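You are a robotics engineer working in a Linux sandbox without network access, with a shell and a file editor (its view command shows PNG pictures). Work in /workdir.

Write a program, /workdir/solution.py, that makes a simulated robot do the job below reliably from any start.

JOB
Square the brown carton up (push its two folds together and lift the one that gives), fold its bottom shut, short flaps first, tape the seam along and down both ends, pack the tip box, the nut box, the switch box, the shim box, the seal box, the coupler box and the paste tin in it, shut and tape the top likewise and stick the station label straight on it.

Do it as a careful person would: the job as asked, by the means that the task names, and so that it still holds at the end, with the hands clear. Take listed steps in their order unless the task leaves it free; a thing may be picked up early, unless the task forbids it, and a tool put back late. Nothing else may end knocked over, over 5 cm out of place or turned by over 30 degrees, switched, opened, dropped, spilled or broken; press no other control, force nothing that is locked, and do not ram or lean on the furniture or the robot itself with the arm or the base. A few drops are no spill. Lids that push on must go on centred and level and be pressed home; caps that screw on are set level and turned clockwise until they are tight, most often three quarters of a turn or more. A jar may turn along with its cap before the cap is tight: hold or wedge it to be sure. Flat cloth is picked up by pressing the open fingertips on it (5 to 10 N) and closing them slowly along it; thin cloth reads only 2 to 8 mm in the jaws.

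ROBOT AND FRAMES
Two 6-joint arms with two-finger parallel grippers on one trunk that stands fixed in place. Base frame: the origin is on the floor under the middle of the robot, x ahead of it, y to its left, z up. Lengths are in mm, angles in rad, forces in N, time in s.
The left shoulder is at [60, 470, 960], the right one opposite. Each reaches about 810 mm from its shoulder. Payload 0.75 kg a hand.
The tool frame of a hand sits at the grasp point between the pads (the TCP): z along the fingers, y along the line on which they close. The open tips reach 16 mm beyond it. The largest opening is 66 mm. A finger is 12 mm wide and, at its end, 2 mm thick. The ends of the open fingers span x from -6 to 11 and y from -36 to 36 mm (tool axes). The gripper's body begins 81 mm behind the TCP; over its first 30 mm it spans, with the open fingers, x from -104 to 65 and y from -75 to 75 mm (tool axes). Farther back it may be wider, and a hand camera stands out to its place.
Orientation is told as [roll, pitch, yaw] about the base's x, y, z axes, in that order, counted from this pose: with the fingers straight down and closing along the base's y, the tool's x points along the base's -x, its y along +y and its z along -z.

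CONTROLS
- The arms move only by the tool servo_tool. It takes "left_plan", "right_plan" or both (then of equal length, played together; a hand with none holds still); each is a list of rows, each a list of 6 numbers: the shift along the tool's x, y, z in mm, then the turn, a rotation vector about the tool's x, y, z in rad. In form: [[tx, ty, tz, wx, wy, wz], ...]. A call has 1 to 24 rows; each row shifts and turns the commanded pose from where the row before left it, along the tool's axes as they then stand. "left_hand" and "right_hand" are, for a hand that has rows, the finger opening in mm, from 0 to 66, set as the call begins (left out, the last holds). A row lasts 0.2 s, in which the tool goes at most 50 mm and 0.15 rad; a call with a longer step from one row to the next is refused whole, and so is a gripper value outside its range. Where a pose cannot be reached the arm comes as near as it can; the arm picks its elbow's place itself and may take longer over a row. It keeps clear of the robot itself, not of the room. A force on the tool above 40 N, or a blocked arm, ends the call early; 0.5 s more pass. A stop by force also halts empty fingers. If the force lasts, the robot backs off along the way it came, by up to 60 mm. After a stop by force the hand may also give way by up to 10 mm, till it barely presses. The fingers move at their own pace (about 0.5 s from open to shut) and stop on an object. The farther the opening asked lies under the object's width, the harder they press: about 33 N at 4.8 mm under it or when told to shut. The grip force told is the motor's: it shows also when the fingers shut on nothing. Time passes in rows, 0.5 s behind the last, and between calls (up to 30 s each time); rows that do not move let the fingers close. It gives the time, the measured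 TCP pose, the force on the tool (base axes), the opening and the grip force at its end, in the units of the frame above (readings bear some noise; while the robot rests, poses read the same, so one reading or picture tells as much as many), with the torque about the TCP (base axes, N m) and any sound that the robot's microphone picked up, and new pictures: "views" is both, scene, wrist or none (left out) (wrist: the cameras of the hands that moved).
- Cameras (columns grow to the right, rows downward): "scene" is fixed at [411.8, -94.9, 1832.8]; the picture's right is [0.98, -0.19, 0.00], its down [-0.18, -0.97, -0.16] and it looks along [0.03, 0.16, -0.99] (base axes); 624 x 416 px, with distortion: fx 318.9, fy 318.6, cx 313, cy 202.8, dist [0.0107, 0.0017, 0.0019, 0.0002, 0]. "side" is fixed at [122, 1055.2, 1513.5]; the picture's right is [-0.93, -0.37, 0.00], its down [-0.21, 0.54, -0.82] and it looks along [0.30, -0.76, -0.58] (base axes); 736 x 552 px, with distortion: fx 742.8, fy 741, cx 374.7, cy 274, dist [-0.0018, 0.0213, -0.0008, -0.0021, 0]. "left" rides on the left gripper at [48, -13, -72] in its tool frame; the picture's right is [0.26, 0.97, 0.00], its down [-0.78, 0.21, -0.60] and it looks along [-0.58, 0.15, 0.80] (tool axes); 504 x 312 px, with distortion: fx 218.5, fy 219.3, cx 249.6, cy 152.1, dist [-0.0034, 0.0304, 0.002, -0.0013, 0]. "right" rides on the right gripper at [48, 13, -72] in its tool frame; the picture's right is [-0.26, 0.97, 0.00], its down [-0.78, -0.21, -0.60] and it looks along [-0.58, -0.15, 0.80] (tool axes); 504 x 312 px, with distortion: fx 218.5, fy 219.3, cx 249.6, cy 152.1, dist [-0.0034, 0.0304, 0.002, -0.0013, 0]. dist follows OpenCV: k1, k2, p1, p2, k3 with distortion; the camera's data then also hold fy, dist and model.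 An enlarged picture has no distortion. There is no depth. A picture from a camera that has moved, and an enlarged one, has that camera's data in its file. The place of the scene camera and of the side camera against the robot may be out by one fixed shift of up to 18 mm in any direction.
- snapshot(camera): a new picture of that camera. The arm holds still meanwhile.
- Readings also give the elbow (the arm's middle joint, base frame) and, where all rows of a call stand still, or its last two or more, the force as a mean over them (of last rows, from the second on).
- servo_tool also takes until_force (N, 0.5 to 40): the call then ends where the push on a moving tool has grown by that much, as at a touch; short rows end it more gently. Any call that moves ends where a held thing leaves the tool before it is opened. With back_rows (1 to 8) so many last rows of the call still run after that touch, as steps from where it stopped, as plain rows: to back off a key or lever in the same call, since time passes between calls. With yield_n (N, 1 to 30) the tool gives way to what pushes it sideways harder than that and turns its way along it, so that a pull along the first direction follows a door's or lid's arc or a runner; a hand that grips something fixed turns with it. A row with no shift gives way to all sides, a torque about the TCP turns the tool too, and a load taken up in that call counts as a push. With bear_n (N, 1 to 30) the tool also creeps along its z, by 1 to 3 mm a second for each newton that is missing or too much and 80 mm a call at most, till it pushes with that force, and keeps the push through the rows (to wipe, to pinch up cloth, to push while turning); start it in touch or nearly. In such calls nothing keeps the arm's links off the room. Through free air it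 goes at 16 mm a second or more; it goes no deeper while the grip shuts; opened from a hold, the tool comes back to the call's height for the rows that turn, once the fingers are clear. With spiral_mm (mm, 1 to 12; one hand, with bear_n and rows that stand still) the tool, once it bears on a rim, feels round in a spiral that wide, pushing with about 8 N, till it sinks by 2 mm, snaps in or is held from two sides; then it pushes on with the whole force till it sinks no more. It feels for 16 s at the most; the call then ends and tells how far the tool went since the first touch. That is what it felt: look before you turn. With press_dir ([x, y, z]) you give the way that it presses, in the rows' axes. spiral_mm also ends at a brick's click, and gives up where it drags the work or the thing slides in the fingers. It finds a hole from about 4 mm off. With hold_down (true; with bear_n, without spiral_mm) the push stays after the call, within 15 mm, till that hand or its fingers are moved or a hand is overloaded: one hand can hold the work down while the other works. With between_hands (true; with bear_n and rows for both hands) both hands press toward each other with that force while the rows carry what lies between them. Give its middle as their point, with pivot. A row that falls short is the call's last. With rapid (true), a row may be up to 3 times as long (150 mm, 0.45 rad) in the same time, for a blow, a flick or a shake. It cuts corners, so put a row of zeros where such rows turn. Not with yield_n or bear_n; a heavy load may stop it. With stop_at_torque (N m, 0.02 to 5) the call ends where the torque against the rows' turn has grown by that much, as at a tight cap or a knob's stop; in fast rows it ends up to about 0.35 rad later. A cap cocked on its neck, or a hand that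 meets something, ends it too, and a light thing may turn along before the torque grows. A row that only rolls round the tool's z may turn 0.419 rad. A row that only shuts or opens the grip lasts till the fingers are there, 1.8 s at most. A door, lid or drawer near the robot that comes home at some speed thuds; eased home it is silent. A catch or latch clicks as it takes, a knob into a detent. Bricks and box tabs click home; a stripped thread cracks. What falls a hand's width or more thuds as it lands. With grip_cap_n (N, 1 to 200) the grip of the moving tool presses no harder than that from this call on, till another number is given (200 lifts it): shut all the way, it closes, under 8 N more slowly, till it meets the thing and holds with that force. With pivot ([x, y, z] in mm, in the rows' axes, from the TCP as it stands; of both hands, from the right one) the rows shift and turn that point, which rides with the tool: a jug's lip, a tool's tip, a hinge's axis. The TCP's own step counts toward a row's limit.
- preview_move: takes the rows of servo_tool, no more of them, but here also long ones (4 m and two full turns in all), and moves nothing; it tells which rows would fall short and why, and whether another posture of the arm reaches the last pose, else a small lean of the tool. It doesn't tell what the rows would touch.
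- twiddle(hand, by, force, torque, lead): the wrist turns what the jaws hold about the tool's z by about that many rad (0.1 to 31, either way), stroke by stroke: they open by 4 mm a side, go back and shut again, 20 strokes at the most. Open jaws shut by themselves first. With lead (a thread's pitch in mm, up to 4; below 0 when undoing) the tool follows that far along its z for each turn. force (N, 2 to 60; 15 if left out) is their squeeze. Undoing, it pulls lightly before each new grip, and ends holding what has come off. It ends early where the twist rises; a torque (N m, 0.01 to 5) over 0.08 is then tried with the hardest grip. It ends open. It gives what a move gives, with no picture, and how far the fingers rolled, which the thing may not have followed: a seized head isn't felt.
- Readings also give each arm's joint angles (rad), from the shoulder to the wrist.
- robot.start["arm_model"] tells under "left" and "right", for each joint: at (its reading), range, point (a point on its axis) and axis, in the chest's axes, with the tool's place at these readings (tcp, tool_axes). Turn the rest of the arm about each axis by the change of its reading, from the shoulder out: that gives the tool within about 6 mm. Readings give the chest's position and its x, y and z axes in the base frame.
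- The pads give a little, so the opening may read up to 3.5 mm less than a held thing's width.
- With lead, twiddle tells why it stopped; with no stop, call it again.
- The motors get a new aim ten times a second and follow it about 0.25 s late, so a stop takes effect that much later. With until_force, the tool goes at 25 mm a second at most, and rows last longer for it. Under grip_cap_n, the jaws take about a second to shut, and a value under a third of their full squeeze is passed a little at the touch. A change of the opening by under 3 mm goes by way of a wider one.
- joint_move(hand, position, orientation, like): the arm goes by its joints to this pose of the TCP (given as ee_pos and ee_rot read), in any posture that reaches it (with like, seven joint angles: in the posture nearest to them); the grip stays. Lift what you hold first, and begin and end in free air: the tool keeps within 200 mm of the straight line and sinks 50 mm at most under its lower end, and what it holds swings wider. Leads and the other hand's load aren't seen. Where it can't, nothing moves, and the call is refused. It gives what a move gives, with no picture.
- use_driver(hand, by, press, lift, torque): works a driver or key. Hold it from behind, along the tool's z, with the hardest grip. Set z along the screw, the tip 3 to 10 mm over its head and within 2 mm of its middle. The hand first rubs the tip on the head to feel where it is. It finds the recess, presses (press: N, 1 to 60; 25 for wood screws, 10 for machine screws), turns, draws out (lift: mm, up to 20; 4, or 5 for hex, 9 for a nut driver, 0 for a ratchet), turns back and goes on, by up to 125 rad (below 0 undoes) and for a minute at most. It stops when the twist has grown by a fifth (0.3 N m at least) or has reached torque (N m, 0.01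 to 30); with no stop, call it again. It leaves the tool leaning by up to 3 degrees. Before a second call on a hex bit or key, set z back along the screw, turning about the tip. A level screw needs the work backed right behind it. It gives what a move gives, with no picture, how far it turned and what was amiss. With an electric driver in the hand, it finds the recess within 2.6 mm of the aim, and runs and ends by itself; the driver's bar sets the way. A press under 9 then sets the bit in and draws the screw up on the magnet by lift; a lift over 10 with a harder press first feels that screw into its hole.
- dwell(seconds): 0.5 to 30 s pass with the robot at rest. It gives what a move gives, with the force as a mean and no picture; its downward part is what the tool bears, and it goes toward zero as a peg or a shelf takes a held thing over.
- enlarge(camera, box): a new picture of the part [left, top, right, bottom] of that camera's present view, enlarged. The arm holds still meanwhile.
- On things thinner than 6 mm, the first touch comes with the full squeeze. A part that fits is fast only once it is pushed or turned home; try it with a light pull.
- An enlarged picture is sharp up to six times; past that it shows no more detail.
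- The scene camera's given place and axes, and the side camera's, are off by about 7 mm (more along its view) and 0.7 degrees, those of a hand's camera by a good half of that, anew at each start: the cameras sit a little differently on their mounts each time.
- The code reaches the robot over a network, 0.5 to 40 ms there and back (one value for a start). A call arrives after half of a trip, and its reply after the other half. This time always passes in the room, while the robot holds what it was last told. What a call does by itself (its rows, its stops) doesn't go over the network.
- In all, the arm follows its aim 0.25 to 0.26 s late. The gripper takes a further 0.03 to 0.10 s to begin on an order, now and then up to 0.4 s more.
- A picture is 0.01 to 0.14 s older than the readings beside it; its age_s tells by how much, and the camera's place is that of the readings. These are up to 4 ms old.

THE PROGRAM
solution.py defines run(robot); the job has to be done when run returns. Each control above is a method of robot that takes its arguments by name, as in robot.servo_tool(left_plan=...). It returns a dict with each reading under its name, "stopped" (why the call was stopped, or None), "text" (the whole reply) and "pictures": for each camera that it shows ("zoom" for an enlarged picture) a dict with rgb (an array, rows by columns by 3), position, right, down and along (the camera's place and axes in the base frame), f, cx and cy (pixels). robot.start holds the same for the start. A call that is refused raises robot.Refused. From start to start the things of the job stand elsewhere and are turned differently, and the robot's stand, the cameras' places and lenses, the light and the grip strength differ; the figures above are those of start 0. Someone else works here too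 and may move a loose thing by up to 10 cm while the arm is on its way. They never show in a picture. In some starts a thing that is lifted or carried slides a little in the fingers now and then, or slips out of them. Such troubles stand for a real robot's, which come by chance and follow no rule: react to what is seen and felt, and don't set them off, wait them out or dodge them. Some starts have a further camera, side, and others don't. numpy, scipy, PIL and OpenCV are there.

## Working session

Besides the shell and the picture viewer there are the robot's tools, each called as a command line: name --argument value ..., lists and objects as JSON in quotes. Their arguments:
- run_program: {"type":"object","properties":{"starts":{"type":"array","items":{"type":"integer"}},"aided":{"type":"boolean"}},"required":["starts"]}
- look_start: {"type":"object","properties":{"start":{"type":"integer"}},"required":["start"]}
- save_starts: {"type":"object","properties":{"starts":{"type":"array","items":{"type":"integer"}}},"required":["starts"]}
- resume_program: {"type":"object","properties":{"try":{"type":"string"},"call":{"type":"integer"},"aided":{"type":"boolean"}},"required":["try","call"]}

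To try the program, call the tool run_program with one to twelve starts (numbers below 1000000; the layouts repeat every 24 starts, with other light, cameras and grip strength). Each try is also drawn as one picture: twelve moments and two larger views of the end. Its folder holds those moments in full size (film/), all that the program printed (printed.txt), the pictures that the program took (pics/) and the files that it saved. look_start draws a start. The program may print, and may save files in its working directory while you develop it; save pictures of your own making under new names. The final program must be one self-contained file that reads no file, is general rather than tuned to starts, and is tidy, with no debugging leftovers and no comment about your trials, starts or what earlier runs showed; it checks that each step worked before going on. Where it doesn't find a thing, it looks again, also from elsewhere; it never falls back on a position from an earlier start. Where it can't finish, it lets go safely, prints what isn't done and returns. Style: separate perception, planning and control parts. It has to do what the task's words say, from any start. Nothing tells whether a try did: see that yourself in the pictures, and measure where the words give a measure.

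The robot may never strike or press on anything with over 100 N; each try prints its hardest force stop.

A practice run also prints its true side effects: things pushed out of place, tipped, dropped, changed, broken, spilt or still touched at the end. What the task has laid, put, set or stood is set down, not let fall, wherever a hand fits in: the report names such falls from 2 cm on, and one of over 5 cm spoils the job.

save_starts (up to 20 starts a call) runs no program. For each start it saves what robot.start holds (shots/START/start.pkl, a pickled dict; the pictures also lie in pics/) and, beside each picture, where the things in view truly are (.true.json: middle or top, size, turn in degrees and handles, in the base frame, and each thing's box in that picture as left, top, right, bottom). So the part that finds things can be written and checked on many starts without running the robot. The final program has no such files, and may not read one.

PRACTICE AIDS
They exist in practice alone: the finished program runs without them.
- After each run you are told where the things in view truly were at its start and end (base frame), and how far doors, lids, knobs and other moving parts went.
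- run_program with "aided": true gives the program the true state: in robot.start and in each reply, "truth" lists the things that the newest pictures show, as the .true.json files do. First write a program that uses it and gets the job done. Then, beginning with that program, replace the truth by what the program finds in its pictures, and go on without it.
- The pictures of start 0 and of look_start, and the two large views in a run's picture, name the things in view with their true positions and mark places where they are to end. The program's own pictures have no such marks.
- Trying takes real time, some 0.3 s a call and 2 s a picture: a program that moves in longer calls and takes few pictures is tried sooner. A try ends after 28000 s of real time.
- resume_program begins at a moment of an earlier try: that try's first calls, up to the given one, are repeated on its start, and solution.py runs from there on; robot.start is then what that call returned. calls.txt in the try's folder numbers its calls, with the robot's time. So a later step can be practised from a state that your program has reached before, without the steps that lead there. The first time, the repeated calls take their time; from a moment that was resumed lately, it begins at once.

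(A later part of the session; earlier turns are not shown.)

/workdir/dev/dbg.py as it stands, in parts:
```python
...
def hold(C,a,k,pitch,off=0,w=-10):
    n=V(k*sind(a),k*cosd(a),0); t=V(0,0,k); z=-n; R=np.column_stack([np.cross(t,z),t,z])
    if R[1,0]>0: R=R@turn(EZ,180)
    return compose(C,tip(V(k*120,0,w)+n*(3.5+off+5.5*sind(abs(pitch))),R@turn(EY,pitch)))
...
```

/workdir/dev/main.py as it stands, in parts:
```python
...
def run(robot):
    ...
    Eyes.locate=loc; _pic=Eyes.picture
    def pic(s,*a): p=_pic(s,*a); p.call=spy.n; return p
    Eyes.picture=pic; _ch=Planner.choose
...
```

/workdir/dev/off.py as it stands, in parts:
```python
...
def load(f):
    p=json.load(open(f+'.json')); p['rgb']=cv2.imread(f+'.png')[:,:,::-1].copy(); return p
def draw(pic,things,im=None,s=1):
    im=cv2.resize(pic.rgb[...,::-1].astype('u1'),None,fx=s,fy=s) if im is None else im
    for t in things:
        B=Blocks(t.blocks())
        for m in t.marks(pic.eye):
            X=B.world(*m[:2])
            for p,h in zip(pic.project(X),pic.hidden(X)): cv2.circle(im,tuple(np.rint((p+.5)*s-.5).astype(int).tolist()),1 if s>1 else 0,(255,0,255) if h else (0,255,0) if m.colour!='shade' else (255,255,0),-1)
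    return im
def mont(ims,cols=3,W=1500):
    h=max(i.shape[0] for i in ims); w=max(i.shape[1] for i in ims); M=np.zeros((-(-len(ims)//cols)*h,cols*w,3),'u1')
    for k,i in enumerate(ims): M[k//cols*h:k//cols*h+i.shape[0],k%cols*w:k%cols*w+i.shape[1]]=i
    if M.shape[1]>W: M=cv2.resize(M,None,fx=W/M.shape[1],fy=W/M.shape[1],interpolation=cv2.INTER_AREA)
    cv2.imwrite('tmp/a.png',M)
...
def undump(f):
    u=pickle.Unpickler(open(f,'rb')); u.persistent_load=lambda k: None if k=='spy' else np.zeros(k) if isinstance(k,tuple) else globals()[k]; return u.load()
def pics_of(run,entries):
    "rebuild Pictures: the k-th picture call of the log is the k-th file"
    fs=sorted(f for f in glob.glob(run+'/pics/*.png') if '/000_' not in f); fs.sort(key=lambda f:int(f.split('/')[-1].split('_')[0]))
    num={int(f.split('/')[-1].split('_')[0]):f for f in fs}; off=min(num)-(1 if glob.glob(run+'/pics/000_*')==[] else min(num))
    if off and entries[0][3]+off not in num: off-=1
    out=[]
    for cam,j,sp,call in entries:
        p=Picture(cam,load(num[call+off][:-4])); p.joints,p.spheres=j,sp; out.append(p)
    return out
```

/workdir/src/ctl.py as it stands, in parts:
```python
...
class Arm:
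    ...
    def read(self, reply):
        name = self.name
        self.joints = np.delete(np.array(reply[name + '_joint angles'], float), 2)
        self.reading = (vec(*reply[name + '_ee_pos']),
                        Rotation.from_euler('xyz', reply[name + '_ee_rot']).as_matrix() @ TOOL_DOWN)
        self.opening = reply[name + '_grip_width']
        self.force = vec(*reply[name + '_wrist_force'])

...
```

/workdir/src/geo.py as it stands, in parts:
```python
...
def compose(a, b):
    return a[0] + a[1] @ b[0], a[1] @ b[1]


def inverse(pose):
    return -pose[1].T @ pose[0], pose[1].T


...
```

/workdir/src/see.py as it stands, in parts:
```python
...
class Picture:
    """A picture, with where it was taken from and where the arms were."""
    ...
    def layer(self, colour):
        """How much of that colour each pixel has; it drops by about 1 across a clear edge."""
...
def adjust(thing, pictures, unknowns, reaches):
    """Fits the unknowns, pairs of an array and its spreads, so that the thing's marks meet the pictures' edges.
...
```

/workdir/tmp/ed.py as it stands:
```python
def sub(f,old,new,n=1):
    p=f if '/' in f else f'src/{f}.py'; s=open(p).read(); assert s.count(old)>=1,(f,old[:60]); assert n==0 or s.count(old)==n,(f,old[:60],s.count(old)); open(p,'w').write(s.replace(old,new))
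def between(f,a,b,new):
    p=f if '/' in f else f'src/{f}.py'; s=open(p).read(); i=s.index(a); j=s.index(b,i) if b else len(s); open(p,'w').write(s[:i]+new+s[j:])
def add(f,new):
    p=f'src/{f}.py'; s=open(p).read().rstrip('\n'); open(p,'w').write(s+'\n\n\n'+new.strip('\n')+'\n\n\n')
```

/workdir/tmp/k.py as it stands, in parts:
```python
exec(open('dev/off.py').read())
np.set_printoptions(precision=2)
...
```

View /workdir/tmp/a.png

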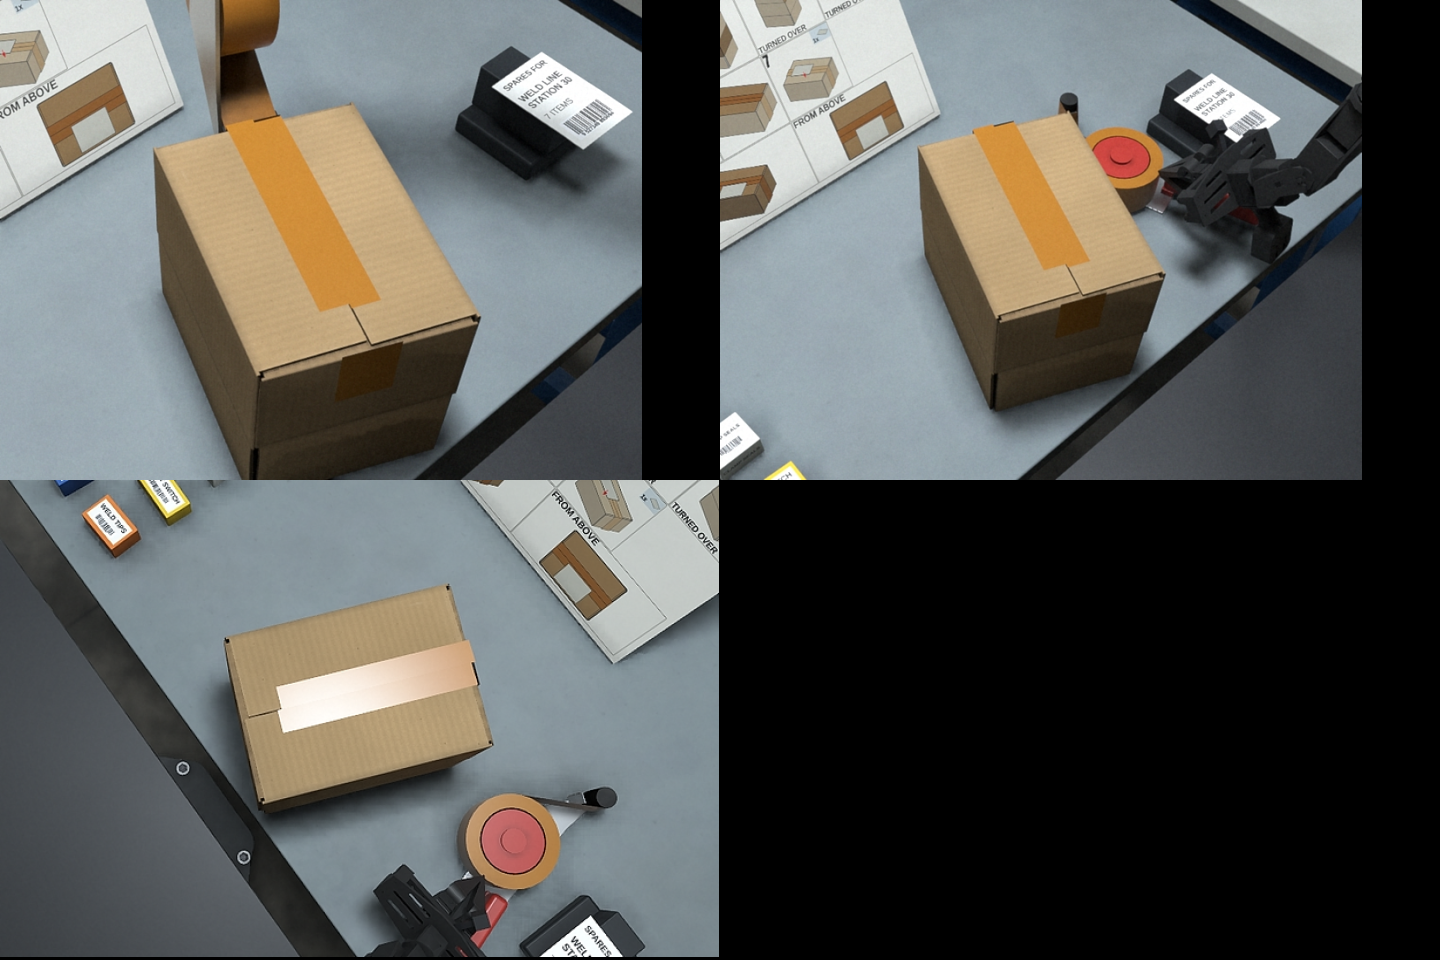

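```bash
cd /workdir && rm -f tmp/a.png && python3 - <<'E'
exec(open('tmp/ed.py').read())
sub('dev/main.py',"p.call=spy.n; return p","p.call=DRY or dict(png=cv2.imencode('.png',p.rgb.astype('u1'))[1].tobytes(),f=p.focal[0],fy=p.focal[1],cx=p.centre[0],cy=p.centre[1],dist=p.distortion); return p")
between('dev/off.py','def pics_of',None,'''def pics_of(entries):
    out=[]
    for cam,j,sp,d in entries:
        if 'png' in d: d['rgb']=cv2.imdecode(np.frombuffer(d['png'],'u1'),1)
        p=Picture(cam,d); p.joints,p.spheres=j,sp; out.append(p)
    return out
if os.path.exists('tmp/a.png'): os.remove('tmp/a.png')
''')
E
cat > tmp/h.py <<'E'
exec(open('dev/off.py').read())
gun,h0,h,E=undump(glob.glob('runs/049_start13/hold*.pkl')[0]); P=pics_of([(*e[:3],load('runs/049_start13/pics/'+f)) for e,f in zip(E,('241_zoom','242_zoom','243_right'))])
for sel in ([0],[1],[2],[0,1],[0,1,2]):
    gun.hold[:]=h0; print(sel,adjust(gun,[P[i] for i in sel],[(gun.hold,(8,2,3,5,1))],(30,20,12,6,4,3)),gun.hold,compose(h,inverse(gun.grip))[0])
gun.hold[:]=-180.8,33,-1.3,37.6,0
mont([draw(p,[gun],s=2) for p in P]+[cv2.resize(np.dstack([p.layer('red')*255]*3).astype('u1'),None,fx=2,fy=2) for p in P])
E
python3 tmp/h.py
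```

```text
[0] (np.float64(0.5416666666666666), np.int64(13)) [-178.6   34.8    7.4   30.3    0.2] [ -4.2  -2.4 -31.5]
[1] (np.float64(0.5666666666666667), np.int64(17)) [-184.4   35.5    0.    37.7   -0.1] [ 4.2 -2.2 -1.4]
[2] (np.float64(0.5384615384615384), np.int64(7)) [-187.2   34.4    0.7   37.5   -0.5] [ 7.2  0.2 -2.6]
[0, 1] (np.float64(0.5), np.int64(23)) [-179.2   30.4    0.7   37.3    1.4] [-1.9 -1.7 -3.2]
[0, 1, 2] (np.float64(0.4027777777777778), np.int64(29)) [-187.2   35.4    0.7   37.     0.5] [ 6.6 -3.8 -4.2]
```

View /workdir/tmp/a.png

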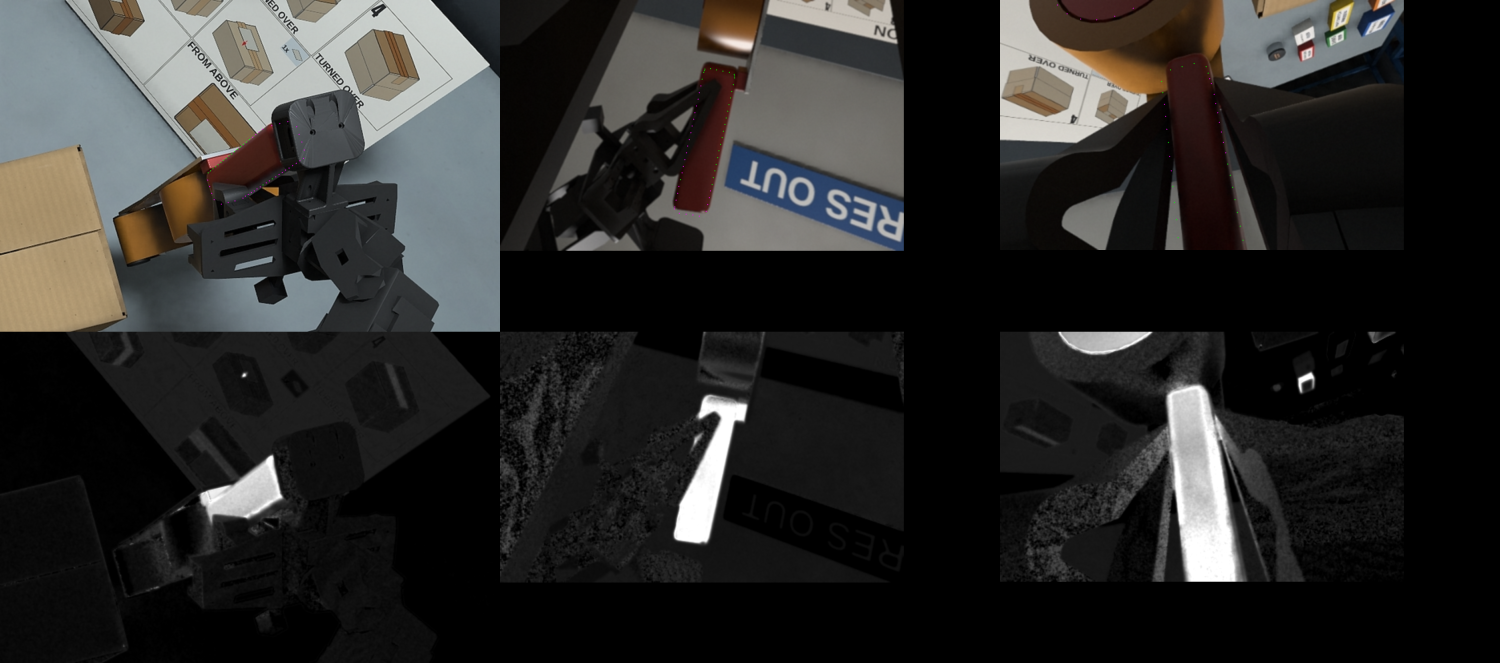

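```bash
cd /workdir && ls && wc -l src/*.py && cat mk
```

```text
dev
dl
dry
dryall
lg
lgg
mk
mx
pics
pv
runs
sh
shots
solution.py
src
start0
tmp
  234 src/ctl.py
   99 src/geo.py
  366 src/job.py
  276 src/plan.py
  251 src/see.py
  308 src/things.py
 1534 total
#!/usr/bin/env python3
# mk [last=N] [retry] [eN.py] [runs/X:step ...] | mk final
import sys,pickle,base64,zlib
src=''.join(open(f'src/{f}.py').read() for f in('geo','ctl','things','see','plan','job'))
if 'final' not in sys.argv:
    S={};last=None;ex=''
    for a in sys.argv[1:]:
        if a.startswith('last='): last=int(a[5:])
        elif a.endswith('.py'): ex=open('dev/'+a).read()
        elif ':' in a:
            r,k=a.split(':'); key,i,n,b=pickle.load(open(f'{r}/state{k}.pkl','rb')); S[key]=(i,n,base64.b64encode(zlib.compress(b)).decode()); print(r,'call',n)
    src+=''.join(open(f'dev/{f}.py').read() for f in('dbg','truth','main'))+ex+f'\nSTATES={S!r}\nLAST={last}\nRETRY={"retry" in sys.argv}\n'
open('solution.py','w').write(src)
```

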